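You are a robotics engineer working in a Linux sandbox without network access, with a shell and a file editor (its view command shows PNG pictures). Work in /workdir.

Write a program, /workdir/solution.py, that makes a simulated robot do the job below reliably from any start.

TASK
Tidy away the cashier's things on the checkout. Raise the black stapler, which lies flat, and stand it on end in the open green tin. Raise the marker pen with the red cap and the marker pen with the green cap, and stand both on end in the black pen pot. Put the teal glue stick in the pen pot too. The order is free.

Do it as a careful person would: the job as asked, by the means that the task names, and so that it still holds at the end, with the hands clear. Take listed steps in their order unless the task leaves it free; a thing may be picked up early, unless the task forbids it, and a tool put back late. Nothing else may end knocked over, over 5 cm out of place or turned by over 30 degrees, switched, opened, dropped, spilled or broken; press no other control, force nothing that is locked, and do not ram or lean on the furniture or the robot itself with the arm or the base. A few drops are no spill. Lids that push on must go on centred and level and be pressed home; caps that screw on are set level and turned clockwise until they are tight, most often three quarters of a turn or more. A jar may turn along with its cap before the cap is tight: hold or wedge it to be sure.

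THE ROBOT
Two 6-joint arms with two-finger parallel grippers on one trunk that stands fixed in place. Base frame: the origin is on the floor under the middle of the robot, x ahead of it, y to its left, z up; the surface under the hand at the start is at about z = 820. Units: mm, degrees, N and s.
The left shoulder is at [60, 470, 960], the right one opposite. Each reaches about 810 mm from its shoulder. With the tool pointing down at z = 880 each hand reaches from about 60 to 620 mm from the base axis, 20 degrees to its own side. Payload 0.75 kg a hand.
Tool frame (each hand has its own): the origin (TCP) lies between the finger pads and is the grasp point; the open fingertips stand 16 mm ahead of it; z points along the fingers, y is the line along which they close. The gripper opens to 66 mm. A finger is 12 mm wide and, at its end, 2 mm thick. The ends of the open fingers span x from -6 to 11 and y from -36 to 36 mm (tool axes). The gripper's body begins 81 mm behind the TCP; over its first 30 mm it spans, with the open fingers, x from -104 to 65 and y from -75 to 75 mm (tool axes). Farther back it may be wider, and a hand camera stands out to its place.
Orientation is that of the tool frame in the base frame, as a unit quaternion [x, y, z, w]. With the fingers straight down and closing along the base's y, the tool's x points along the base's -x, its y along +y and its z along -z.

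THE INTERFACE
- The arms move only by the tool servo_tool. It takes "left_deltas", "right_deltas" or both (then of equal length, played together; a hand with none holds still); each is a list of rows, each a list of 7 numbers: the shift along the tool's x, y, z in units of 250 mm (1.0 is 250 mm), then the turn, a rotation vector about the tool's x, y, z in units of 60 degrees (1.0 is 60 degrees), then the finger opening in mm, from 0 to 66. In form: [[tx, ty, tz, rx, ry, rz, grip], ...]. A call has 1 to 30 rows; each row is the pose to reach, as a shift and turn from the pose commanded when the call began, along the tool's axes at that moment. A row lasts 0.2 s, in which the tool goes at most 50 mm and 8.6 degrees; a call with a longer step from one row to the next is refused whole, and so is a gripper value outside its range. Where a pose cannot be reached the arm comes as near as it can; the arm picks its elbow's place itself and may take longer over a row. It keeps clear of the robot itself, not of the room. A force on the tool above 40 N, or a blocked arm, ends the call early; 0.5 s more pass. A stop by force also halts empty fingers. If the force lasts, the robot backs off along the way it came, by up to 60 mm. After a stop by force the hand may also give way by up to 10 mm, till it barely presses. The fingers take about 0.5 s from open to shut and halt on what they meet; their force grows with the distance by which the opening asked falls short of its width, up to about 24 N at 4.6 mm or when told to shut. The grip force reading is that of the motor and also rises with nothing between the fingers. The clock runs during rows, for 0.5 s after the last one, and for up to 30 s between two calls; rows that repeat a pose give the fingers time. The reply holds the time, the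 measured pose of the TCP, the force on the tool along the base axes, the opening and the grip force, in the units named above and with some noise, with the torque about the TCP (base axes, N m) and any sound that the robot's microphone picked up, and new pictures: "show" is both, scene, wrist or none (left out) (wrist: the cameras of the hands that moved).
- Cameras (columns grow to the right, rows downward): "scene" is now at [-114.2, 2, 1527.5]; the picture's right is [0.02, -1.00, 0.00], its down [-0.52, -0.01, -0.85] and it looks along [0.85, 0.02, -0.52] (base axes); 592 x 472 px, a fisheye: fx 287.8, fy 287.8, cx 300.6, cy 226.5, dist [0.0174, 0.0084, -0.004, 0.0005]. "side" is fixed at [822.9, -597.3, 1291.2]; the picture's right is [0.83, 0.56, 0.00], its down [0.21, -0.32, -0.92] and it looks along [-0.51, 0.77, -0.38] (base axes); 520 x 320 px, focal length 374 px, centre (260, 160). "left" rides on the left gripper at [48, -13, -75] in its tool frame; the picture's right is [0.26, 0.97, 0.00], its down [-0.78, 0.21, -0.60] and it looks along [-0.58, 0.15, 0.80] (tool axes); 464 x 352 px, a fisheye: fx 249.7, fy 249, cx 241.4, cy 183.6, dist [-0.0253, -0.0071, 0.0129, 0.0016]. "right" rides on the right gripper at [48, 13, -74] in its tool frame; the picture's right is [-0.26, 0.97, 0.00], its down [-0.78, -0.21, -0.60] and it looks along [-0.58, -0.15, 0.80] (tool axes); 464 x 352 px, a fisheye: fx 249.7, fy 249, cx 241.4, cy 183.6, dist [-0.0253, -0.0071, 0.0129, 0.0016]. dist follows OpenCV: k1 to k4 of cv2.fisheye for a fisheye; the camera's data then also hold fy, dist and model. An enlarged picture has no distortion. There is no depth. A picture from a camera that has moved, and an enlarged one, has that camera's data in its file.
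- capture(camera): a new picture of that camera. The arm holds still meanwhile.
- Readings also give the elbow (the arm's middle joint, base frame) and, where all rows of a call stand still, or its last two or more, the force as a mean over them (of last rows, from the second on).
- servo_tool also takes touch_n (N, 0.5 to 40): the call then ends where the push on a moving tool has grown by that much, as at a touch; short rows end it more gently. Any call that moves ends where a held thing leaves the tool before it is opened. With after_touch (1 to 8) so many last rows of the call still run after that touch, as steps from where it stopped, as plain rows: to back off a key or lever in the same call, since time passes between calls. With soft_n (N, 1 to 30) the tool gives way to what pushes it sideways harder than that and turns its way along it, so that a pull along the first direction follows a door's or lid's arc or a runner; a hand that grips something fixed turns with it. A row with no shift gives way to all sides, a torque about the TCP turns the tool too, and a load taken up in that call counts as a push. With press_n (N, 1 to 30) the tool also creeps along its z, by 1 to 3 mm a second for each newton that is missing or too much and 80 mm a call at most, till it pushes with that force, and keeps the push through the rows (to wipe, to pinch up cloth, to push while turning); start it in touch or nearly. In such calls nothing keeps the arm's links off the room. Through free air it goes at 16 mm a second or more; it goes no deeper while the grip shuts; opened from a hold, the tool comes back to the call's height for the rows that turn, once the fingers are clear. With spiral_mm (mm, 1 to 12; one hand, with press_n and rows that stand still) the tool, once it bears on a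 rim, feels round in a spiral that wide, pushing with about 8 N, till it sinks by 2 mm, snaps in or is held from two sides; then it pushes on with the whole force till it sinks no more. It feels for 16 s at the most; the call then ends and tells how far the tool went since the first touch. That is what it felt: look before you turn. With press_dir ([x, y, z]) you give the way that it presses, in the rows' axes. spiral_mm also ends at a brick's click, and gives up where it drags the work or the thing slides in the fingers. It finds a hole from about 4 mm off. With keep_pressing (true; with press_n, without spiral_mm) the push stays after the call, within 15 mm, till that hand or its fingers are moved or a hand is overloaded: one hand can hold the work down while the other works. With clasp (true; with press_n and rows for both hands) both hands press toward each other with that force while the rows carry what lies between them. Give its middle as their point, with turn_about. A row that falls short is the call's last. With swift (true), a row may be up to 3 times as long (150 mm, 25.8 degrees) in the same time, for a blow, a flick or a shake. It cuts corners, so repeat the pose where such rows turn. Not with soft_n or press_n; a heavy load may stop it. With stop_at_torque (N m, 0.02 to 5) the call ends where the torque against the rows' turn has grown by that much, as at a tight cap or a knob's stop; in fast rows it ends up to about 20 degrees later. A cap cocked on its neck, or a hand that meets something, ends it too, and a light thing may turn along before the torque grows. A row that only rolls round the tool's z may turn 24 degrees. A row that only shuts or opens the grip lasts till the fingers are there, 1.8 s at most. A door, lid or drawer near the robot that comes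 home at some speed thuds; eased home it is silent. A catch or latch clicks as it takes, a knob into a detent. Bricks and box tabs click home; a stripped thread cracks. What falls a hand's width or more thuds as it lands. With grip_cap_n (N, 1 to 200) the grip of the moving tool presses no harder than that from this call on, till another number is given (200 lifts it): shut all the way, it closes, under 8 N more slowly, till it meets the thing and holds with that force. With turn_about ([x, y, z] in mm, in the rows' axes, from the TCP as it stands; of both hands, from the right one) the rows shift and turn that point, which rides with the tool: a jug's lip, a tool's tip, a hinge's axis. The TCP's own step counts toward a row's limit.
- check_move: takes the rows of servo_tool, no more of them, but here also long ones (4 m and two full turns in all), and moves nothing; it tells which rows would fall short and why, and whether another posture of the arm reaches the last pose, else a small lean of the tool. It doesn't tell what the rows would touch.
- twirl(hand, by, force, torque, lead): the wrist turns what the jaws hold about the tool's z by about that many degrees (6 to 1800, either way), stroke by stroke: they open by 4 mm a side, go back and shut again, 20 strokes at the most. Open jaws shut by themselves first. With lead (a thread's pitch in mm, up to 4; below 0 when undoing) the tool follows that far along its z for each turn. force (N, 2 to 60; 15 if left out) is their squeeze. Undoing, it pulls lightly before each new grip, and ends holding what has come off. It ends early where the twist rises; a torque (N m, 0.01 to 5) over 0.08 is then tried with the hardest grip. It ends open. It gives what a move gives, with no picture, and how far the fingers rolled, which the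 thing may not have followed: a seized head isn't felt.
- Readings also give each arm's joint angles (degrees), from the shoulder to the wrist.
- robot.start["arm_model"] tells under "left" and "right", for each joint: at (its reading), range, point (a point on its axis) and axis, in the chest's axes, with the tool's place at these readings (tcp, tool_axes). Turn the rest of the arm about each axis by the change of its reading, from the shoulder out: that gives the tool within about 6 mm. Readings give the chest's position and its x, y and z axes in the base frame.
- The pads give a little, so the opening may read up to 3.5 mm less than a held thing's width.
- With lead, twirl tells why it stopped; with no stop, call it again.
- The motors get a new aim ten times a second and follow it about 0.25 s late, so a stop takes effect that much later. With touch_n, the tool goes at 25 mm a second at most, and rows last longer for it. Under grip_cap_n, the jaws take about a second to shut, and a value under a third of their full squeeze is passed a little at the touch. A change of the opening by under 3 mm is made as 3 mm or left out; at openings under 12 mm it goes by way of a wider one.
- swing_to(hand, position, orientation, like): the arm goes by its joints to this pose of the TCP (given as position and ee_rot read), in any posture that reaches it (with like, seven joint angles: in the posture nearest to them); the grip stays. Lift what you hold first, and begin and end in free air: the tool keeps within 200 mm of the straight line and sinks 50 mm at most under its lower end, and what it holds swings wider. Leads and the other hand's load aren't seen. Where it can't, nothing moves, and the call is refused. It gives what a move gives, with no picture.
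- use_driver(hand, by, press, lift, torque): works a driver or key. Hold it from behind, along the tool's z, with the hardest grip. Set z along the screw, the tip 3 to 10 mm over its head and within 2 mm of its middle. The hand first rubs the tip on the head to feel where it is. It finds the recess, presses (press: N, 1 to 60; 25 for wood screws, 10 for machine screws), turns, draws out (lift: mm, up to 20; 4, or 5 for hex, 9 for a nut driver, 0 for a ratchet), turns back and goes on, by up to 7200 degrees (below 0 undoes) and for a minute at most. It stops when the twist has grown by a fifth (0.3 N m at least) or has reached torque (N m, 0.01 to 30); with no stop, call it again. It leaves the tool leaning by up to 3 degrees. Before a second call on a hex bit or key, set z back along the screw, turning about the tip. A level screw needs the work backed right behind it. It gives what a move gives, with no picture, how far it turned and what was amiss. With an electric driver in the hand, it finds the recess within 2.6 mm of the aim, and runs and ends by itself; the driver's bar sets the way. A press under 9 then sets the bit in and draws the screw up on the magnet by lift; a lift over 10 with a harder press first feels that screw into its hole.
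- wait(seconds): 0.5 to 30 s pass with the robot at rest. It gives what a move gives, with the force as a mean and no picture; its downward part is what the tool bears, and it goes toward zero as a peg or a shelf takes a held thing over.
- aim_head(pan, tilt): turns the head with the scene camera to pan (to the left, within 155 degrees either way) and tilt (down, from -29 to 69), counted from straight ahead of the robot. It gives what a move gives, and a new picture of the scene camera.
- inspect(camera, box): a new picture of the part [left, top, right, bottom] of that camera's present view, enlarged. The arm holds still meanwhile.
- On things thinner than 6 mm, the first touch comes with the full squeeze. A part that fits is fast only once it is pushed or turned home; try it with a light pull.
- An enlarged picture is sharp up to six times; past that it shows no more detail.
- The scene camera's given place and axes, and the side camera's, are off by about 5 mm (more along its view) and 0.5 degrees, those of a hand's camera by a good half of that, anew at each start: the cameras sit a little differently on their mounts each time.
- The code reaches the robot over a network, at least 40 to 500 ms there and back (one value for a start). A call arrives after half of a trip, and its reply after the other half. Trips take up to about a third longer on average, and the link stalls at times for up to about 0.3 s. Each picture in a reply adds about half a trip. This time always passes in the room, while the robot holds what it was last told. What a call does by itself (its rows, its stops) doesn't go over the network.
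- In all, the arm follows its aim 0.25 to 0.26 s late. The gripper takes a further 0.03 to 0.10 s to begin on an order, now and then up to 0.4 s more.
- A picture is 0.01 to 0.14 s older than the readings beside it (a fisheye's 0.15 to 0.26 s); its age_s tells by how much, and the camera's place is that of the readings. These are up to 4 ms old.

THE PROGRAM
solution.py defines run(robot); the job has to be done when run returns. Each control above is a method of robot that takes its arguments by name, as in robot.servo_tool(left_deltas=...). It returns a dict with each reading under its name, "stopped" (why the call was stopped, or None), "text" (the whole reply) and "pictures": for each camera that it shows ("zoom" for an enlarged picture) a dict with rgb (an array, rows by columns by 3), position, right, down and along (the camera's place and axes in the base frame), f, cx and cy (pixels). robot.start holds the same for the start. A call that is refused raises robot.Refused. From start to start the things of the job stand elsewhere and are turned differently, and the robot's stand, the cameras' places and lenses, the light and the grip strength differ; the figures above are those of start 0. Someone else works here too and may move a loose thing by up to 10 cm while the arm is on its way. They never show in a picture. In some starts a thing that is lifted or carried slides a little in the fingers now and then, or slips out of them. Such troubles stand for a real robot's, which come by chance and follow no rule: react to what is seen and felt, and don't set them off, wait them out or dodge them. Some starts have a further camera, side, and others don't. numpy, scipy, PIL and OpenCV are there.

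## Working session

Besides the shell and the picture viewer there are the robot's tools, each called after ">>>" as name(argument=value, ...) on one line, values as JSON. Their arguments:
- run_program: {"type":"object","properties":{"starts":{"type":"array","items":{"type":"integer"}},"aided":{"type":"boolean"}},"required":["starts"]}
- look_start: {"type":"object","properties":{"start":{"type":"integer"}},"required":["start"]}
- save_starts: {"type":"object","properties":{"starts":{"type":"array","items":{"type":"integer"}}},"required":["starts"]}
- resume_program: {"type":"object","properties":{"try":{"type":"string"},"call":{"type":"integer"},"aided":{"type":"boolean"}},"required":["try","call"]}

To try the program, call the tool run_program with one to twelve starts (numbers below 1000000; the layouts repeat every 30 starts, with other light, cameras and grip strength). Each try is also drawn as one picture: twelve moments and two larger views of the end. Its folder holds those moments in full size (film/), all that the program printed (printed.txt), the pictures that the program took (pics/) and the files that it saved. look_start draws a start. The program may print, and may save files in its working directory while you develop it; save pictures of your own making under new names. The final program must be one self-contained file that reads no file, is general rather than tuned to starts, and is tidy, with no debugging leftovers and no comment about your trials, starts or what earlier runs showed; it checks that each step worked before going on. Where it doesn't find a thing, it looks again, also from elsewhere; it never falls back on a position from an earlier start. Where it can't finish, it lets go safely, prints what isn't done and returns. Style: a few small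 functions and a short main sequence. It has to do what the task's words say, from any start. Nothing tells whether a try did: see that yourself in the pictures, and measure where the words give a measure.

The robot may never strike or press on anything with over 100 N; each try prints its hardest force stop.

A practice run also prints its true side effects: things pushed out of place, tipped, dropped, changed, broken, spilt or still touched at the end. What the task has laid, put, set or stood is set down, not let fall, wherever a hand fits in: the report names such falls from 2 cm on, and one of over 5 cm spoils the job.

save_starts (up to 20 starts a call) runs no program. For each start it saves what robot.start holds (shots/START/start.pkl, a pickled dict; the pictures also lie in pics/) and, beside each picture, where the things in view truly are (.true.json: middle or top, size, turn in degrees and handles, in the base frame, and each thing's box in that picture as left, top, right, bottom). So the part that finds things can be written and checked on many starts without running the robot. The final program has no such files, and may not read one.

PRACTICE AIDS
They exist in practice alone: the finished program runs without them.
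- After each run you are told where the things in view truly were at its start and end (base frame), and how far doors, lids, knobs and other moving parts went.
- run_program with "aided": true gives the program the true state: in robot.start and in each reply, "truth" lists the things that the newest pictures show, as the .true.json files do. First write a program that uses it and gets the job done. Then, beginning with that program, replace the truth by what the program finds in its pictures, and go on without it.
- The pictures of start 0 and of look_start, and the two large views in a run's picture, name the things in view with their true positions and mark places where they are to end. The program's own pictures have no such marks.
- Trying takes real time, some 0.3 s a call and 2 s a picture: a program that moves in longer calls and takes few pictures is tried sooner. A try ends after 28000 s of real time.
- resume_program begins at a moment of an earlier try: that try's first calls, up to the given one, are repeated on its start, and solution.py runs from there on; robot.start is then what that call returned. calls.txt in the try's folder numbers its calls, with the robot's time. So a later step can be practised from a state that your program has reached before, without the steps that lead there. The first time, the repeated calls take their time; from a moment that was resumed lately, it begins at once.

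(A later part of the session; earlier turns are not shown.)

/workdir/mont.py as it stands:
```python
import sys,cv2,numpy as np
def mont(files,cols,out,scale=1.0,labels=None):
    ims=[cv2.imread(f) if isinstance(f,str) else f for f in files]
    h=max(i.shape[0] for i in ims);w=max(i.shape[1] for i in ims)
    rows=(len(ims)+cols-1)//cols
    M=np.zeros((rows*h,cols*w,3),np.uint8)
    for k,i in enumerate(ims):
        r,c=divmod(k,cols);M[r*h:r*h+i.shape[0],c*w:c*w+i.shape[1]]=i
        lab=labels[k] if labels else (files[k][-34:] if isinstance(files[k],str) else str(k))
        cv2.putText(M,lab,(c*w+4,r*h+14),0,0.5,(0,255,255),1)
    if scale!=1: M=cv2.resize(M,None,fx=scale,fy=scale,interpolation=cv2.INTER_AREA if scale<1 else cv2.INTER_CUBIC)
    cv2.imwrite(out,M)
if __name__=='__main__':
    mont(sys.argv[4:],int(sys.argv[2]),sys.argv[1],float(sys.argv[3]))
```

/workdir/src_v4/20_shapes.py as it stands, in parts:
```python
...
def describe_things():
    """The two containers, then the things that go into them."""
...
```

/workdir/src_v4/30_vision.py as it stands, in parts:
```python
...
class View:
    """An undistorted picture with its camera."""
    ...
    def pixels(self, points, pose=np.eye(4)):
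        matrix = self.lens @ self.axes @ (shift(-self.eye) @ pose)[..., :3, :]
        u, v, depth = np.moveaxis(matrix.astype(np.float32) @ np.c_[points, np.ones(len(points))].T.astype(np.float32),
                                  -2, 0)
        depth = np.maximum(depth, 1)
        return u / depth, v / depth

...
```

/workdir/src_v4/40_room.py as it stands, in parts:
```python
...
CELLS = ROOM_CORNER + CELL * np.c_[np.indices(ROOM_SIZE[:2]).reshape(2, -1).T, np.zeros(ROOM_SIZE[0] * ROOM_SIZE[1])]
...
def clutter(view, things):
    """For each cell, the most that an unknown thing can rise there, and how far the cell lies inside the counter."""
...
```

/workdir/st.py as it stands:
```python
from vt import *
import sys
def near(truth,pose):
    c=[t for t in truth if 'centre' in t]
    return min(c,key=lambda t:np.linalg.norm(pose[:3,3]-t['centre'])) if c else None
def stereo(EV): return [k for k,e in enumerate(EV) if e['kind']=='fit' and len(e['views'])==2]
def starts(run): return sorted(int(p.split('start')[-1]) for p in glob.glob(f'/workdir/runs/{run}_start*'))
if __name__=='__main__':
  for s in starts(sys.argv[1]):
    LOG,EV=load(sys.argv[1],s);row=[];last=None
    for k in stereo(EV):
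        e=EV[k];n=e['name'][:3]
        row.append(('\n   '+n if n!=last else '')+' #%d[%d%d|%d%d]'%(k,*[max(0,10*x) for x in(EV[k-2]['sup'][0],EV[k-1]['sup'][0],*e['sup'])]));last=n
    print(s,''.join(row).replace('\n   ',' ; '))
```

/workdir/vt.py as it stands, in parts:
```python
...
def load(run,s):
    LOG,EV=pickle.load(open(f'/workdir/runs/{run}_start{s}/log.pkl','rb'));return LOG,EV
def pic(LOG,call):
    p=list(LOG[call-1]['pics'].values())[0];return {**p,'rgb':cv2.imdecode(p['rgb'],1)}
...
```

View /workdir/view/a.png

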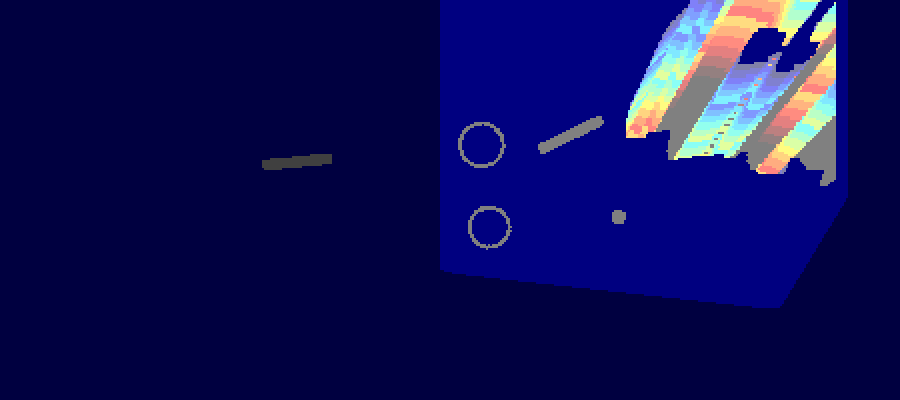

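```bash
cd /workdir && cat > cm.py <<'E'
# counter maps for logged surveys: cm.py run:start[:nth] ... or cm.py all runs...
from vt import *
from st import starts
import sys
def one(run,s,nth=0):
    LOG,EV=load(run,s);ks=[k for k,e in enumerate(EV) if e['kind']=='plan' and EV[k-1]['kind']!='plan'];k=ks[nth];e=EV[k]
    call=max(d['call'] for x in EV[:k] for d in x.get('views',[]))
    while call<len(LOG) and LOG[call]['name']=='inspect': call+=1
    v=View(pic(LOG,call));T=describe_things()
    for t,(p,st,r) in zip(T,e['things']): t.pose=p
    return v,T,len(ks)
def show(v,T,w=420):
    H,ins=clutter(v,T);im=v.rgb[:,:,::-1].copy()
    for m,c in (((ins>0)&(ins<=6),(0,255,0)),(H>0,(255,0,255))):
        u,q=v.pixels(CELLS[m.ravel()])
        for x,y in list(zip(u,q))[::1 if c[0]==0 else 3]: cv2.circle(im,(int(x),int(y)),2 if c[0]==0 else 0,c,-1)
    h=im.shape[0];return cv2.resize(im[int(h*.28):int(h*.72)],(w,int(w*.44)),interpolation=cv2.INTER_AREA)
if __name__=='__main__':
    if sys.argv[1]=='all':
        for run in sys.argv[2:]:
            for s in starts(run):
                row=[]
                for n in range(one(run,s)[2]):
                    H,ins=clutter(*one(run,s,n)[:2]);y=np.flatnonzero(ins[95]>0)*4-900;x=[int(np.argmax(ins[:,j]>0)*4+100) for j in (150,225,300)]
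                    row.append((y[0],y[-1],*x))
                row=np.array(row);print(run,s,row[0],'' if np.ptp(row[:,2:],axis=0).max()<13 and row[:,0].max()<-600 and row[:,1].min()>600 else '!! %s %s'%(row.min(0),row.max(0)))
    else: mont([show(*one(*a.split(':')[:2],int((a+':0').split(':')[2]))[:2],w=640) for a in sys.argv[1:]],2,'view/a.png',1,sys.argv[1:])
E
python cm.py all 017 018 020 | grep '!!'; python cm.py 020:52 017:22
```

```text
017 1 [-744  -88  260  100  100] !! [-744  -88  256  100  100] [-744  668  260  272  284]
017 7 [-780  780  324  300  280] !! [-780  344  324  300  280] [-780  780  328  312  300]
017 8 [-776   44  280  272  100] !! [-776   44  276  260  100] [-776  716  280  272  244]
017 22 [-776   28  332  368  100] !! [-776   28  328  356  100] [-776  680  332  368  384]
018 38 [-776   40  284  280  100] !! [-776   40  280  268  100] [-776  736  284  280  256]
018 44 [-780  548  284  244  204] !! [-780  544  284  244  204] [-780  552  284  244  204]
018 54 [-68 696 100 256 268] !! [-68 696 100 256 268] [-64 696 100 256 268]
018 57 [-772  -12  268  100  100] !! [-772  -16  268  100  100] [-768  -12  268  100  100]
018 58 [-760  488  264  292  320] !! [-760  488  264  292  320] [-760  488  264  292  320]
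020 52 [-780   16  320  356  100] !! [-780   16  308  332  100] [-780  668  320  356  356]
020 61 [-780  -88  252  100  100] !! [-780  -88  252  100  100] [-780  672  252  272  292]
020 68 [-780   60  284  280  100] !! [-780   60  280  268  100] [-780  752  284  280  260]
```

View /workdir/view/a.png

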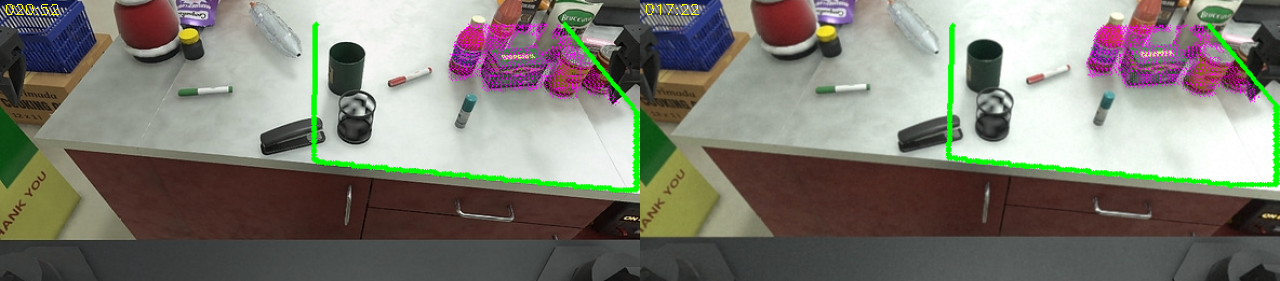

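```bash
cd /workdir && ls && wc -l src/*.py && cat src/40_room.py
```

```text
H.pkl
an1.py
an2.py
an3.py
an4.py
an5.py
an6.py
an7.py
b1.py
b2.py
b3.py
b4.py
build.sh
cm.py
core.py
dev.py
devwrap.py
drop.py
ed.py
exp1.py
exp2.py
exp3.py
gr.py
kin.py
lib0.py
lst.py
mont.py
ov.py
pics
pl.sh
q.py
q2.py
rel.py
runs
shots
show.sh
slip.py
solution.py
src
src_v1
src_v2
src_v3
src_v4
st.py
start0
t1.py
t2.py
t3.py
t4.py
t5.py
t6.py
t7.py
tr.py
view
vt.py
   65 src/10_geometry.py
  142 src/20_shapes.py
  167 src/30_vision.py
   56 src/40_room.py
  175 src/50_arm.py
  189 src/60_plan.py
  314 src/70_job.py
 1108 total
# ---------------------------------------------------------------- free space

CELL = 4.0
ROOM_CORNER, ROOM_SIZE = np.array([100, -900, TABLE]), (200, 450, 105)
CELLS = ROOM_CORNER + CELL * np.c_[np.indices(ROOM_SIZE[:2]).reshape(2, -1).T, np.zeros(ROOM_SIZE[0] * ROOM_SIZE[1])]
FAR = 48.0


def cell_of(points):
    index = np.clip((points - ROOM_CORNER) / CELL + 0.5, 0, np.subtract(ROOM_SIZE, 1)).astype(int)
    return tuple(np.moveaxis(index, -1, 0))


def clutter(view, things):
    """For each cell, the most that an unknown thing can rise there, and how far the cell lies inside the counter."""
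    def morph(mask, operation, size):
        return cv2.morphologyEx(mask.astype(np.uint8), operation, np.ones((size, size))) > 0

    def at(mask, height):
        u, v = view.pixels(CELLS + Z * height)
        return ndimage.map_coordinates(mask, [v, u], order=0, mode="nearest").reshape(ROOM_SIZE[:2])

    known = view.cover([moved(t.pose, t.points) for t in things if t.pose is not None], 12)
    contrast = ndimage.morphological_gradient(np.nan_to_num(view.maps[..., PALE]), 3)
    busy = ~(view.maps[..., BARE] > 0.5) | (contrast > 0.45)
    patches = ndimage.label(morph(~at(busy, 0), cv2.MORPH_OPEN, 9)[:110])[0]
    busy = morph(morph(busy & ~known, cv2.MORPH_CLOSE, 5), cv2.MORPH_OPEN, 4)
    bare = np.argwhere(patches == np.bincount(patches.ravel())[1:].argmax() + 1)[:, ::-1]
    counter = cv2.fillConvexPoly(np.zeros(ROOM_SIZE[:2], np.uint8), cv2.convexHull(bare.astype(np.int32)), 1)
    inside = ndimage.distance_transform_edt(np.maximum.accumulate(counter)) * CELL
    columns = [at(busy, 0) & (inside > 24)] + [at(busy | known, height) for height in range(10, 340, 10)]
    return 10.0 * np.cumprod(columns, 0).sum(0), inside


class Room:
    """Distances to what stands on the counter, leaving out the thing in hand."""

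    def __init__(self, heights, inside, things):
        self.inside, heights = inside, heights.copy()
        for thing in things:
            points = moved(thing.pose, thing.skin_points)
            np.maximum.at(heights, cell_of(points)[:2], points[:, 2] - TABLE)
        layers = np.stack([cv2.distanceTransform((heights <= CELL * k).astype(np.uint8), cv2.DIST_L2, 5)
                           for k in range(ROOM_SIZE[2])], -1).clip(0, FAR / CELL) ** 2
        self.field = layers.copy()
        for k in range(1, int(FAR / CELL)):
            np.minimum(self.field[..., k:], layers[..., :-k] + k * k, out=self.field[..., k:])
        self.field = np.sqrt(self.field) * CELL - CELL / 2

    def gap(self, poses, points, counter=True):
        """The least clearance of the points at each pose."""
        points = moved(poses, points)
        gap = self.field[cell_of(points)].min(-1)
        return np.minimum(gap, points[..., 2].min(-1) - TABLE) if counter else gap
```

```bash
cd /workdir && cat src/70_job.py
```

```text
# ---------------------------------------------------------------- looking round

COUNTER_MIDDLE = np.array([450, 0, TABLE + 30])
COUNTER_SPOTS = grid(range(200, 800, 7), range(-760, 761, 7))
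MOST_TRIES = 11


class Cell:
    """The robot and what it knows of the counter."""

    def __init__(self, robot):
        self.robot, self.things, self.clutter = robot, describe_things(), None
        self.arms = [Arm(robot, "left"), Arm(robot, "right")]
        for arm in self.arms:
            persist(arm.swing, arm.rest)
        self.head = camera_pose(robot.aim_head(pan=0, tilt=45)["pictures"]["scene"])

    def other(self, arm):
        return self.arms[arm is self.arms[0]]

    def undone(self):
        return [thing for thing in self.things if thing.home and not thing.stowed]

    def look(self, target, size):
        view = zoom(self.robot, "scene", self.head, target, size)
        return view.ignore([part for arm in self.arms for part in arm.blocks()], 6)

    def room(self, without=None):
        return Room(*self.clutter, [t for t in self.things if t is not without and t.pose is not None])


def persist(step, *arguments):
    """Try a step up to three times; tell whether it worked."""
    for _ in range(3):
        try:
            step(*arguments)
            return True
        except Setback as setback:
            print(f"Setback: {setback}.")
    return False


def distance(pose, other):
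    return np.linalg.norm((pose - other)[:3, 3])


def sightings(look, thing):
    """Ever wider searches: where the thing was, which is favoured, then all over the counter and in its container."""
    def at(pose):
        return find_near(thing, look(pose[:3, 3], 360), pose[:3, 3])

    def at_home():
        return find_inside(thing, look(thing.home.pose[:3, 3] + 30 * Z, 360))

    if thing.pose is not None:
        seen = at_home() if thing.stowed else at(thing.pose)
        yield seen._replace(support=seen.support + 0.25 * (thing.stowed or distance(seen.pose, thing.pose) < 12))
    wide = look(COUNTER_MIDDLE, 1250)
    for poses in zip(*[likely_poses(thing.shape, rest.pose, wide, COUNTER_SPOTS, 4) for rest in thing.rests[:2]]):
        yield from map(at, poses)
    if thing.home and thing.home.pose is not None and not thing.stowed:
        yield at_home()


def search(look, thing):
    best = Sighting(0, None, None)
    for seen in sightings(look, thing):
        best = best_of([best, seen])
        if best.support > CERTAIN:
            break
    return best


def locate(cell, thing):
    """Look for the thing from the head and, failing that, from each hand."""
    seen = search(cell.look, thing)
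    for arm in cell.arms:
        if seen.support < CONVINCING and persist(arm.swing, arm.lookout(COUNTER_MIDDLE + 100 * X)):
            seen = search(arm.look, thing)
            persist(arm.swing, arm.rest)
    thing.found = seen.support >= CONVINCING
    thing.stowed = thing.found and seen.rest is None
    if thing.found:
        thing.pose, thing.rest = seen.pose, seen.rest


def survey(cell):
    """Find all things of the job, and map what else stands on the counter."""
    for thing in cell.things:
        locate(cell, thing)
    cell.clutter = clutter(zoom(cell.robot, "scene", cell.head, COUNTER_MIDDLE, 1250), cell.things)


# ---------------------------------------------------------------- handling

def displacement(before, after):
    """The shift and, for a thing that lies, the turn on the counter between two of its poses."""
    swivel = 0 if stands(before) else np.degrees(np.angle(complex(*after[:2, 0]) / complex(*before[:2, 0])))
    return shift(after[:3, 3]) @ turn(Z, swivel) @ shift(-before[:3, 3])


def spot(arm, thing, guess, spread, least):
    """The thing as the hand's camera sees it."""
    view = arm.look(guess[:3, 3], 330)
    pose = fit(thing.shape, [view], guess, spread)
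    seen = Sighting(support(thing.shape, view, pose), pose, thing.rest)
    if seen.support < least:
        raise Setback(f"the {thing.name} is not where it was")
    return seen


def approach(plan):
    """Close in on the thing with two looks on the way; how its place drifts between them tells where it will be.

    The arm's readings tell the height better than its camera does.
    """
    arm, thing = plan.arm, plan.thing
    arm.opening = opening_for(thing)
    arm.follow(route(arm, plan.room, plan.grasp @ viewpoint(plan.grip)), 45)
    far, start = spot(arm, thing, thing.pose, [12, 12, 6, 2, 2, 3], PLAUSIBLE + 0.1), arm.pose
    arm.settle(displacement(thing.pose, far.pose) @ plan.grasp @ viewpoint(plan.grip, 0.45), within=5)
    near = spot(arm, thing, far.pose, [3, 3, 2, 1, 1, 1], far.support - 0.3)
    drift, way = (near.pose - far.pose)[:3, 3], unit((arm.pose - start)[:3, 3])
    grasp = shift(0.7 * (drift - way * (drift @ way))) @ displacement(thing.pose, near.pose) @ plan.grasp
    grasp[2, 3] = plan.grasp[2, 3] + 0.25 * (far.pose - thing.pose)[2, 3]
    return grasp


def pick(plan):
    """Grip the thing and raise it.

    Beside a round thing that lies, the fingertips feel for the counter. Fingers that stay too wide have caught the
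    stapler's base, and go higher.
    """
    arm, thing, grasp = plan.arm, plan.thing, approach(plan)
    arm.settle(shift(14 * Z) @ grasp @ viewpoint(plan.grip, 0.1), within=5)
    arm.lower(grasp)
    if thing.round and not stands(thing.pose):
        arm.set_jaws(thing.rest.width + 14)
        arm.lower(grasp, beyond=12)
    for _ in range(3):
        arm.set_jaws(0)
        excess = arm.width - thing.rest.width
        if abs(excess) < 5:
            thing.grip = plan.grip
            return arm.slide(shift(40 * Z) @ arm.pose)
        arm.set_jaws(opening_for(thing))
        if excess < 0:
            break
        arm.settle(shift(6 * Z) @ arm.pose)
    raise Setback(f"the fingers missed the {thing.name}")


def carry(plan, tool):
    plan.arm.follow(route(plan.arm, plan.room, tool, moved(inverse(plan.thing.grip.pose), plan.thing.points)), 35)


def set_down(plan, pose):
    """Put the thing on the counter at this pose."""
    arm, thing = plan.arm, plan.thing
    tool = grasps(thing, thing.grip, pose)
    carry(plan, shift(50 * Z) @ tool)
    arm.lower(tool, beyond=24)
    arm.set_jaws(opening_for(thing))
    thing.pose = pose
    arm.slide(arm.pose @ viewpoint(thing.grip, 0.6))


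def put_back(plan):
    """Set the thing down wherever that is easiest."""
    arm, thing = plan.arm, plan.thing
    poses = np.r_[[thing.pose], free_poses(thing, plan.room)]
    tools, costs = pick_costs(arm, plan.room, thing, thing.grip, poses)
    set_down(plan, poses[np.argmin(costs + abs(arm.solve(tools) - arm.joints).max(-1) / 30)])


def track(container, view):
    """Bring the container's place up to date where the picture shows it; tell how far it has moved."""
    seen, before = find_near(container, view, container.pose[:3, 3]), container.pose
    if seen.support > (PLAUSIBLE if distance(seen.pose, before) < 12 else CONVINCING - 0.05):
        container.pose = seen.pose
    return distance(container.pose, before)


def measure_grip(cell, arm, thing):
    """Find the grip as the head and the free hand see it, with the container as their common mark."""
    if not arm.holds():
        raise Setback(f"the {thing.name} has slipped out")
    home, tool = thing.home, arm.pose
    target = (home.pose + tool)[:3, 3] / 2
    views = front, side = cell.look(target, 380), cell.other(arm).look(target, 440)
    track(home, front)
    side.move(home.pose @ inverse(fit(home.shape, [side], home.pose, [5, 5, 5, 2.5, 2.5, 2.5], side.eye)))
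    if support(home.shape, side.ignore(arm.blocks(), 6), home.pose) < PLAUSIBLE:
        raise Setback(f"the {home.name} is out of sight")
    guesses = tool @ inverse(thing.grip.pose) @ turn(Z, [0] if thing.round else [0, 180])
    poses = [fit(thing.shape, views, guess, [8, 8, 8, 6, 6, 6], tool[:3, 3]) for guess in guesses]
    seen = best_of(Sighting(np.mean([support(thing.shape, view, pose, 3) for view in views]), pose, None)
                   for pose in poses)
    if seen.support < PLAUSIBLE + 0.1:
        raise Setback(f"the {thing.name} is not to be made out in the hand")
    end = np.sign(seen.pose[2, 0])
    twist = rotvec(inverse(seen.pose) @ guesses[int(end != thing.grip.end)])[0]
    thing.grip = Grip(inverse(seen.pose @ turn(X, twist)) @ tool, end, 0)


def choose_slot(cell, plan):
    """The best goal in the container that is near at hand and within reach with the grip as measured."""
    arm, thing = plan.arm, plan.thing
    goals, _, costs = stow_costs(cell, arm, plan.room, thing, plan.grip)
    joints = arm.solve(stowed_poses(thing, thing.grip.end, *goals.T) @ thing.grip.pose)
    costs += strain(joints).max(0) + abs(joints[0] - arm.joints).max(-1) / 12
    if np.isinf(costs).all():
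        raise Setback(f"the {thing.name} cannot go in as it is held")
    return goals[costs.argmin()]


def line_up(cell, plan):
    """Measure and correct until the thing hangs just over the rim; return its goal in the container."""
    arm, thing, goal = plan.arm, plan.thing, None
    for _ in range(6):
        measure_grip(cell, arm, thing)
        plan = plan._replace(room=cell.room(without=thing))
        goal = choose_slot(cell, plan) if goal is None else goal
        hover, entry, _ = stowed_poses(thing, thing.grip.end, *goal) @ thing.grip.pose
        load = moved(inverse(thing.grip.pose), thing.points)
        off = moved(entry, load) - moved(arm.pose, load)
        aside = np.linalg.norm(off[:, :2], axis=1).max()
        if aside < 6.5 and abs(off[:, 2]).max() < 12:
            return goal
        if aside > 35:
            carry(plan, hover)
            goal = None
        arm.settle(hover if aside > 12 else entry)
    raise Setback(f"the {thing.name} does not line up")


def insert(cell, plan):
    """Lower the thing to the container's floor and let go. Whatever happens, the hand comes up the way it went in."""
    arm, thing, home = plan.arm, plan.thing, plan.thing.home
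    goal = line_up(cell, plan)
    _, entry, inside = stowed_poses(thing, thing.grip.end, *goal) @ thing.grip.pose
    try:
        arm.settle(entry)
        if not arm.settle(shift(-28 * Z) @ entry, within=4, speed=8):
            arm.lower(inside)
        pose = arm.pose @ inverse(thing.grip.pose)
        if moved(pose, thing.points)[:, 2].min() > TABLE + home.floor + 16 + 2 * thing.tries:
            thing.tries += 1
            thing.blocked_goals.append(goal)
            raise Setback(f"the {thing.name} stops short of the floor")
        if track(home, cell.look(home.pose[:3, 3], 380)) > 30:
            raise Setback(f"the {home.name} has been moved")
        arm.set_jaws(min(1.25 * arm.width + 7, OPEN))
        thing.pose, thing.stowed = pose, True
    finally:
        persist(arm.settle, shift(20 * Z) @ entry if arm.holds() else entry @ shift(-35 * Z), 10)


def stow(cell, plan):
    """Carry the thing over its container and, with the free hand looking on, stand it in there."""
    thing, helper = plan.thing, cell.other(plan.arm)
    carry(plan, stowed_poses(thing, thing.grip.end, *plan.goal)[0] @ thing.grip.pose)
    persist(helper.swing, helper.lookout(thing.home.pose[:3, 3]))
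    persist(insert, cell, plan)


def park(arm, room):
    if room.gap(arm.pose, hand_points(arm.width)) < 20:
        persist(arm.slide, shift(20 * Z) @ arm.pose @ shift(-30 * Z))
    if distance(arm.pose, arm.rest) > 40:
        arm.opening = OPEN
        arm.follow(route(arm, room, arm.rest), 45)
        arm.swing(arm.rest)


def attempt(cell, plan):
    """Carry out a plan. It ends with nothing in the hands and both arms out of the way."""
    try:
        pick(plan)
        if plan.relay:
            set_down(plan, plan.goal)
        else:
            stow(cell, plan)
    except Setback as setback:
        print(f"Setback: {setback}.")
    if plan.arm.holds():
        persist(put_back, plan._replace(room=cell.room(without=plan.thing)))
    for arm in plan.arm, cell.other(plan.arm):
        persist(park, arm, cell.room())


def next_plan(cell, waiting):
    """A plan for the biggest thing that is not too hard to move; things that gave much trouble wait for the others."""
    plans = [Plan(np.inf, waiting[0], None)]
    for thing in sorted(waiting, key=lambda thing: thing.tries // 6):
        if thing.found and thing.home.found:
            plans.append(make_plan(cell, thing))
            if plans[-1].cost < 40:
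                break
    return min(plans, key=lambda plan: plan.cost)


def run(robot):
    cell = Cell(robot)
    survey(cell)
    while waiting := [thing for thing in cell.undone() if thing.tries < MOST_TRIES]:
        plan = next_plan(cell, waiting)
        if np.isfinite(plan.cost):
            attempt(cell, plan)
        plan.thing.tries += 1 if np.isfinite(plan.cost) else 4
        survey(cell)
    for thing in cell.undone():
        print(f"Not done: the {thing.name} is not in the {thing.home.name}.")
```

```bash
cd /workdir && cat src/10_geometry.py src/20_shapes.py src/30_vision.py
```

```text
"""Tidy the checkout: the stapler goes on end into the green tin, the glue stick and both markers into the pen pot.

Lengths are in mm and angles in degrees. A pose is a 4x4 matrix in the base frame; most helpers take stacks of them.
"""
from collections import namedtuple
from itertools import product

import cv2
import numpy as np
from scipy import ndimage
from scipy.optimize import differential_evolution
from scipy.spatial.transform import Rotation

TABLE = 820.0
X, Y, Z = np.eye(3)
RANDOM = np.random.default_rng(0)


class Setback(Exception):
    """A step did not work out as planned."""


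# ---------------------------------------------------------------- geometry

def unit(v):
    return v / np.maximum(np.linalg.norm(v, axis=-1, keepdims=True), 1e-9)


def shift(offset):
    pose = np.tile(np.eye(4), np.shape(offset)[:-1] + (1, 1))
    pose[..., :3, 3] = offset
    return pose


def spin(rotvec):
    pose = shift(np.zeros(np.shape(rotvec)))
    pose[..., :3, :3] = Rotation.from_rotvec(np.reshape(rotvec, (-1, 3)), degrees=True).as_matrix().reshape(
        pose[..., :3, :3].shape)
    return pose


def turn(axis, angle):
    return spin(np.multiply.outer(angle, axis))


def rotvec(pose):
    return Rotation.from_matrix(pose[..., :3, :3]).as_rotvec(degrees=True)


def inverse(pose):
    return np.linalg.inv(pose)


def moved(pose, points):
    return points @ np.swapaxes(pose[..., :3, :3], -1, -2) + pose[..., None, :3, 3]


def ramp(value, low, high):
    return np.clip((value - low) / (high - low), 0, 1)


def grid(*ranges):
    return np.array(list(product(*ranges)), float)


# ---------------------------------------------------------------- shapes
# A shape is a list of skins. A skin runs along x through rings of points, and each band between two rings has a paint.

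UNSEEN, RED, GREEN, TEAL, BOTTLE_GREEN, BLACK, PALE, BARE = range(8)
COLOURS = [RED, GREEN, TEAL]
Skin = namedtuple("Skin", "quads paints")


def skin(rings, paints):
    rings = np.array(rings, float)
    beside = np.roll(rings, -1, 1)
    return Skin(np.stack([rings[:-1], beside[:-1], beside[1:], rings[1:]], 2), np.array(paints))


def lathe(*profile):
    """A round skin from rows of (x, radius, paint of the band that ends there)."""
    angles = np.radians(np.arange(0, 360, 15))
    return skin([np.c_[np.full(24, x), r * np.cos(angles), r * np.sin(angles)] for x, r, _ in profile],
                [paint for _, _, paint in profile[1:]])


def bar(*profile, bevel=0.0):
    """A closed black skin of oblong section from rows of (x, half width, bottom, top)."""
    rings = [[(x, w, low + bevel), (x, w, top - bevel), (x, w - bevel, top), (x, bevel - w, top),
              (x, -w, top - bevel), (x, -w, low + bevel), (x, bevel - w, low), (x, w - bevel, low)]
             for x, w, low, top in profile]
    rings = [[np.mean(rings[0], 0)] * 8] + rings + [[np.mean(rings[-1], 0)] * 8]
    return skin(rings, [BLACK] * (len(rings) - 1))


def marker(paint):
    return [lathe((-67.5, 0, 0), (-67.5, 8.5, paint), (-59.5, 8.5, paint), (21, 9, PALE), (64, 9.2, paint),
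                  (67.5, 7, paint), (67.5, 0, paint))]


GLUE = [lathe((-48.5, 0, 0), (-48.5, 12, PALE), (10, 12.3, PALE), (45.5, 12.3, TEAL), (48.5, 10, TEAL), (48.5, 0, TEAL))]
STAPLER = [bar((-75, 12, -30, -22), (-68, 19, -30, -22), (68, 19, -30, -22), (75, 12, -30, -22), bevel=2),
           bar((-68, 11, 14, 23.5), (-61, 16, 13, 27), (-25, 16, 8.5, 30), (20, 16, 3.5, 24), (66, 16, -2, 12),
               (72, 13, -2, 8), bevel=4),
           bar((37, 14, -24, 2), (68, 14, -24, 2), bevel=1)]
TIN = [lathe((-55, 0, 0), (-55, 45, BOTTLE_GREEN), (55, 45, BOTTLE_GREEN), (55, 0, BOTTLE_GREEN))]
POT = [lathe((-49, 0, 0), (-49, 40.3, BLACK), (-41, 40.3, BLACK), (-41, 0, BLACK)),
       lathe((43, 40.5, 0), (45.5, 41.5, BLACK), (48.5, 40.5, BLACK), (48.5, 38, BLACK), (43, 38, BLACK))]


def borders(skin_, eye):
    """The edges at which a paint ends as seen from eye: their ends, outward normals and paints."""
    quads, paints = skin_
    normal = np.cross(quads[:, :, 2] - quads[:, :, 0], quads[:, :, 3] - quads[:, :, 1])
    seen = (((eye - quads.mean(2)) * normal).sum(-1) > 0) * paints[:, None]
    edges = []
    for side, (step, axis) in enumerate([(1, 0), (-1, 1), (-1, 0), (1, 1)]):
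        beside = np.roll(seen, step, axis)
        border = (seen > 0) & (seen != beside) & ((seen != PALE) | (beside == UNSEEN))
        edges.append((quads[border][:, side], quads[border][:, (side + 1) % 4], seen[border]))
    start, end, paint = map(np.concatenate, zip(*edges))
    return start, end, np.cross(end - start, unit(eye - start)), paint


def outline(shape, eye, count):
    """Points on the borders that no other skin covers, denser at the ends, with their outward normals and paints."""
    edges = [borders(skin_, eye) for skin_ in shape]
    start, end, outward, paint = map(np.concatenate, zip(*edges))
    length = np.r_[0, np.cumsum(np.linalg.norm(outward * [2.2, 1, 1], axis=1) + 1e-9)]
    place = np.interp(np.linspace(0, length[-1], 600, endpoint=False), length, np.arange(len(length)))
    i = place.astype(int)
    points, normals = start[i] + (end - start)[i] * (place - i)[:, None], unit(outward[i])
    covered = [((points + 2 * normals - eye) @ unit(planes).T <= 0).all(1) for _, _, planes, _ in edges]
    free = np.flatnonzero(~np.any(covered, 0))
    keep = free[np.linspace(0, len(free) - 1, count).astype(int)]
    return points[keep], normals[keep], paint[i][keep]


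# A rest is a pose that a thing can take on the counter. The rest tells where along x the thing can be gripped, how far
# past its axis the fingertips go, how wide it is there and how far the middle of that width lies off its axis.
Rest = namedtuple("Rest", "pose grips bite width offset", defaults=((), 0, 0, 0))


class Thing:
    """A thing of the job, with x as its long axis. It either has a floor for others or a home to go into.

    Each stance tells how far from the middle of that home its axis may run, at the floor and at the rim.
    """

    def __init__(self, name, shape, rests, home=None, stances=(), floor=0):
        self.name, self.shape, self.rests = name, shape, rests
        self.home, self.stances, self.floor = home, stances, floor
        quads = np.concatenate([part.quads.reshape(-1, 4, 3) for part in shape])
        self.half, self.radius = quads[..., :2].max((0, 1))
        points = np.linspace(*np.linspace(quads[:, :2], quads[:, :1:-1], 30).transpose(2, 0, 1, 3), 5).reshape(-1, 3)
        hollow = (np.linalg.norm(points[:, 1:], axis=1) < self.radius - 4) & (home is None)
        self.skin_points = np.unique(points[~hollow].round(), axis=0)
        self.points = self.skin_points[np.unique(self.skin_points // 12, axis=0, return_index=True)[1]]
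        self.round = shape is not STAPLER
        self.pose, self.rest, self.grip = None, rests[0], None
        self.found, self.stowed, self.tries, self.blocked_goals = False, False, 0, []


def describe_things():
    """The two containers, then the things that go into them."""
    def standing(height):
        return shift(Z * height / 2) @ turn(Y, -90)

    tin = Thing("green tin", TIN, [Rest(standing(110))], floor=31)
    pot = Thing("pen pot", POT, [Rest(standing(98))], floor=4)
    stapler = [Rest(shift(30 * Z), (20, 29, 38, -20, -29, -38), 14, 30),
               Rest(shift(19 * Z) @ turn(X, 90), (45,), 14, 46, 6), Rest(shift(19 * Z) @ turn(X, -90), (45,), 14, 46, -6),
               Rest(shift(28 * Z) @ turn(Y, 11) @ turn(X, 180), (20, 29, 38, -20, -29), 8, 37)]
    glue = [Rest(standing(97), (37, 42), 10, 24), Rest(shift(12.3 * Z), (40, -40, 10, -10), 11, 24)]
    pen = [Rest(shift(9 * Z), (47, -47, 20, -20), 8, 18)]
    leaning_out = [(16, 23), (19, 23), (22, 23)]
    return [tin, pot, Thing("stapler", STAPLER, stapler, tin, [(0, 0)]),
            Thing("glue stick", GLUE, glue, pot, [(21, 13), (18, 18), (15, 21)]),
            Thing("red marker", marker(RED), pen, pot, leaning_out),
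            Thing("green marker", marker(GREEN), pen, pot, leaning_out)]


def block(near, far, spacing=(16, 16, 16)):
    """Points on the faces of a tapered block between two rectangles of (x0, x1, y0, y1, z)."""
    sizes = max(near[1] - near[0], far[1] - far[0]), max(near[3] - near[2], far[3] - far[2]), near[4] - far[4]
    share = grid(*[np.linspace(0, 1, 2 + int(size / step)) for size, step in zip(sizes, spacing)])
    share = share[((share == 0) | (share == 1)).any(1)]
    x0, x1, y0, y1, z = (np.array(near) + np.subtract(far, near) * share[:, 2:]).T
    return np.c_[x0 + (x1 - x0) * share[:, 0], y0 + (y1 - y0) * share[:, 1], z]


FINGER = block((-6, 11, 0, 2, 16), (-30, 30, 0, 22, -70), (40, 40, 5))
FINGERTIP = FINGER[FINGER[:, 2] > 15]
HAND_BODY = [block((-22, 22, -75, 75, -75), (-22, 22, -75, 75, -100)),
             block((-38, 22, -28, 28, -100), (-30, 30, -30, 30, -230)),
             block((-118, -65, -26, 26, -92), (-118, -38, -26, 26, -138)),
             block((36, 65, -28, 28, -75), (22, 65, -28, 28, -100))]


def fingers(opening):
    return [(FINGER + Y * opening / 2) * [1, side, 1] for side in (1, -1)]


def hand_points(opening):
    return np.concatenate(fingers(opening) + HAND_BODY)


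# ---------------------------------------------------------------- vision

Sighting = namedtuple("Sighting", "support pose rest")
PLAUSIBLE, CONVINCING, CERTAIN = 0.3, 0.47, 0.68


def paint_maps(rgb):
    """How much each pixel looks like each paint, from 0 to 1. The counter gives the white."""
    rgb = cv2.GaussianBlur(rgb.astype(np.float32), (0, 0), 0.7)
    light = rgb.min(2)
    low, high = np.percentile(light, [65, 95])
    r, g, b = np.moveaxis(rgb / np.median(rgb[(light >= low) & (light <= high)], 0), 2, 0)
    level = np.maximum(np.maximum(r, g), b)
    vivid = (level - np.minimum(np.minimum(r, g), b)) / (level + 0.08)
    maps = np.zeros(rgb.shape[:2] + (8,), np.float32)
    maps[..., RED] = ramp((r - np.maximum(g, b)) / (r + 0.08), 0.06, 0.26)
    maps[..., GREEN] = ramp((g - np.maximum(r, b)) / (g + 0.08), 0.08, 0.25)
    maps[..., TEAL] = ramp((np.minimum(g, b) - r) / (level + 0.08), 0.1, 0.28)
    maps[..., BOTTLE_GREEN] = ramp(level, 0.55, 0.35) * ramp((g - r) / (g + 0.03), -0.16, 0.1)
    maps[..., BLACK] = ramp(level, 0.55, 0.3) * ramp(vivid, 0.35, 0.2)
    maps[..., PALE] = 4 * np.log(level + 0.1)
    maps[..., BARE] = ramp(level, 0.38, 0.52) * ramp(vivid, 0.18, 0.08)
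    return maps


class View:
    """An undistorted picture with its camera."""

    def __init__(self, picture):
        self.rgb = picture["rgb"]
        self.eye = np.array(picture["position"], float)
        self.axes = np.array([picture["right"], picture["down"], picture["along"]], float)
        self.lens = np.array([[picture["f"], 0, picture["cx"]], [0, picture["f"], picture["cy"]], [0, 0, 1]])
        self.maps = paint_maps(self.rgb)
        self.maps[[0, -1]] = self.maps[:, [0, -1]] = np.nan

    def move(self, correction):
        self.eye, self.axes = moved(correction, self.eye[None])[0], self.axes @ correction[:3, :3].T

    def pixels(self, points, pose=np.eye(4)):
        matrix = self.lens @ self.axes @ (shift(-self.eye) @ pose)[..., :3, :]
        u, v, depth = np.moveaxis(matrix.astype(np.float32) @ np.c_[points, np.ones(len(points))].T.astype(np.float32),
                                  -2, 0)
        depth = np.maximum(depth, 1)
        return u / depth, v / depth

    def sample(self, points, paints, pose=np.eye(4)):
        u, v = self.pixels(points, pose)
        rows, columns = self.maps.shape[:2]
        return self.maps[np.clip(v + 0.5, 0, rows - 1).astype(int), np.clip(u + 0.5, 0, columns - 1).astype(int), paints]

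    def cover(self, clouds, margin):
        """The pixels within margin of the convex hulls of these clouds of points."""
        mask = np.zeros(self.maps.shape[:2], np.uint8)
        for points in clouds:
            depth = (points - self.eye) @ self.axes[2]
            if (depth > 15).any():
                hull = cv2.convexHull(np.stack(self.pixels(points[depth > 15]), 1).astype(np.int32))
                cv2.fillConvexPoly(mask, hull, 1)
                cv2.polylines(mask, [hull], True, 1, 1 + int(2 * margin * self.lens[0, 0] / depth.max()))
        return mask > 0

    def ignore(self, clouds, margin):
        """Blank out what is dark in front of these clouds of points."""
        dark = (self.maps[..., BLACK] > 0.3) & (self.maps[..., COLOURS].max(-1) < 0.4)
        self.maps[self.cover(clouds, margin) & ndimage.binary_dilation(dark)] = np.nan
        return self

    def steps(self, border, poses, reaches):
        """How sharply each paint ends at each border point; NaN where the picture does not tell."""
        points, outward, paints = border
        inner, outer = np.array([[self.sample(points + side * reach * outward, paints, poses) for reach in reaches]
                                 for side in (-1, 1)])
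        steps = inner - np.where(np.isnan(outer) & np.isin(paints, COLOURS), 0, outer)
        return np.where(paints == PALE, np.minimum(abs(steps), 0.6), steps).mean(0)


def nudged(pose, moves, pivot):
    """The pose after each move: a shift and a turn about the point pivot, along the base axes."""
    return shift(pivot + moves[..., :3]) @ spin(moves[..., 3:]) @ shift(-pivot) @ pose


def outline_in(view, shape, pose, count):
    return outline(shape, moved(inverse(pose), view.eye[None])[0], count)


def fit(shape, views, guess, spread, pivot=None):
    """The pose near guess whose outline best meets the pictures. Spread is the doubt in x, y, z and about them."""
    spread, pivot = np.array(spread, float), guess[:3, 3] if pivot is None else pivot

    def cost(moves, lines, reaches):
        poses = nudged(guess, moves.T * spread, pivot)
        return 0.004 * (moves ** 2).sum(0) - sum(np.nan_to_num(view.steps(line, poses, reaches)).mean(-1)
                                                 for view, line in zip(views, lines))

    pose, moves = guess, RANDOM.normal(size=(8000, 6)).clip(-3, 3)
    for count, reaches in (50, [4]), (120, [1, 2.5]), (120, [0.7, 2]):
        lines = [outline_in(view, shape, pose, count) for view in views]
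        best = moves[np.argsort(cost(moves.T, lines, reaches))[:50]]
        found = differential_evolution(cost, [(-4, 4)] * 6, (lines, reaches), init=best, maxiter=20 + count // 3,
                                       tol=0, recombination=0.9, polish=False, vectorized=True, updating="deferred",
                                       seed=0)
        pose = nudged(guess, found.x * spread, pivot)
        lengthwise = np.outer(np.arange(-40, 40, 0.5), np.r_[pose[:3, 0], 0, 0, 0] / spread)
        swung = RANDOM.normal(size=(1500, 6)) * [0.15, 0.15, 0.15, 0.9, 0.9, 0.3]
        moves = np.r_[found.population[:10], found.x + lengthwise, found.x + swung].clip(-4, 4)
    return pose


def support(shape, view, pose, reach=2):
    """The share of the outline that the picture bears out, from 0 to 1. Pale edges count for less."""
    line = outline_in(view, shape, pose, 120)
    steps, weights = view.steps(line, pose, [reach]), np.where(line[2] == PALE, 0.3, 1)
    return np.nansum(steps * weights) / max(weights[np.isfinite(steps)].sum(), weights.sum() / 3)


def likely_poses(shape, rest, view, spots, count):
    """The few poses at these spots of the counter that look most like the shape at rest."""
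    spots = np.c_[spots, np.full(len(spots), TABLE)]
    facing = shift(spots) @ turn(Z, np.degrees(np.arctan2(*(spots - view.eye).T[1::-1])))
    middle = facing[np.linalg.norm(spots - spots.mean(0), axis=1).argmin()]
    turned = turn(Z, np.arange(0, 1 if stands(rest) else 360, 12)) @ rest
    scores = []
    for local in turned:
        line, poses = outline_in(view, shape, middle @ local, 48), facing @ local
        around = view.sample(line[0][::2] + 6 * line[1][::2], BARE, poses)
        steps = view.steps([part[line[2] != PALE] for part in line], poses, [4])
        scores.append(np.nan_to_num(steps).mean(1) + 0.4 * np.nan_to_num(around).mean(1))
    scores, found = np.array(scores), []
    for _ in range(count):
        way, spot = np.unravel_index(scores.argmax(), scores.shape)
        found.append(facing[spot] @ turned[way])
        alike = turned[:, :3, 0] @ turned[way, :3, 0] > 0
        scores[np.ix_(alike, np.linalg.norm(spots - spots[spot], axis=1) < 45)] = -np.inf
    return found


def stands(pose):
    return abs(pose[2, 0]) > 0.7


def best_of(sightings):
    return max(sightings, key=lambda sighting: sighting.support)


def find_near(thing, view, centre):
    """The thing's likeliest pose on the counter around centre. Its usual rest is favoured."""
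    spots = centre[:2] + grid(range(-120, 121, 5), range(-120, 121, 5))
    found = []
    for rest in thing.rests:
        for guess in likely_poses(thing.shape, rest.pose, view, spots, 3):
            pose = fit(thing.shape, [view], guess, [4, 4, 0.2, 0.2, 0.2, 5])
            found.append(Sighting(support(thing.shape, view, pose) - 0.06 * (rest is not thing.rests[0]), pose, rest))
    return best_of(found)


def find_inside(thing, view):
    """The thing's likeliest pose in its container. A black thing shows only where it stands out of it."""
    if not thing.round:
        view.maps[view.cover([moved(thing.home.pose, thing.home.points)], 4)] = np.nan
    middle = shift(np.r_[thing.home.pose[:2, 3], TABLE + thing.home.floor + thing.half])
    guesses = [middle @ turn(Z, heading) @ turn(Y, 90 * end)
               for heading in range(0, 1 if thing.round else 360, 45) for end in (1, -1)]
    poses = [fit(thing.shape, [view], guess, [7, 7, 0.5, 6, 6, 10]) for guess in guesses]
    return best_of(Sighting(support(thing.shape, view, pose), pose, None) for pose in poses)
```

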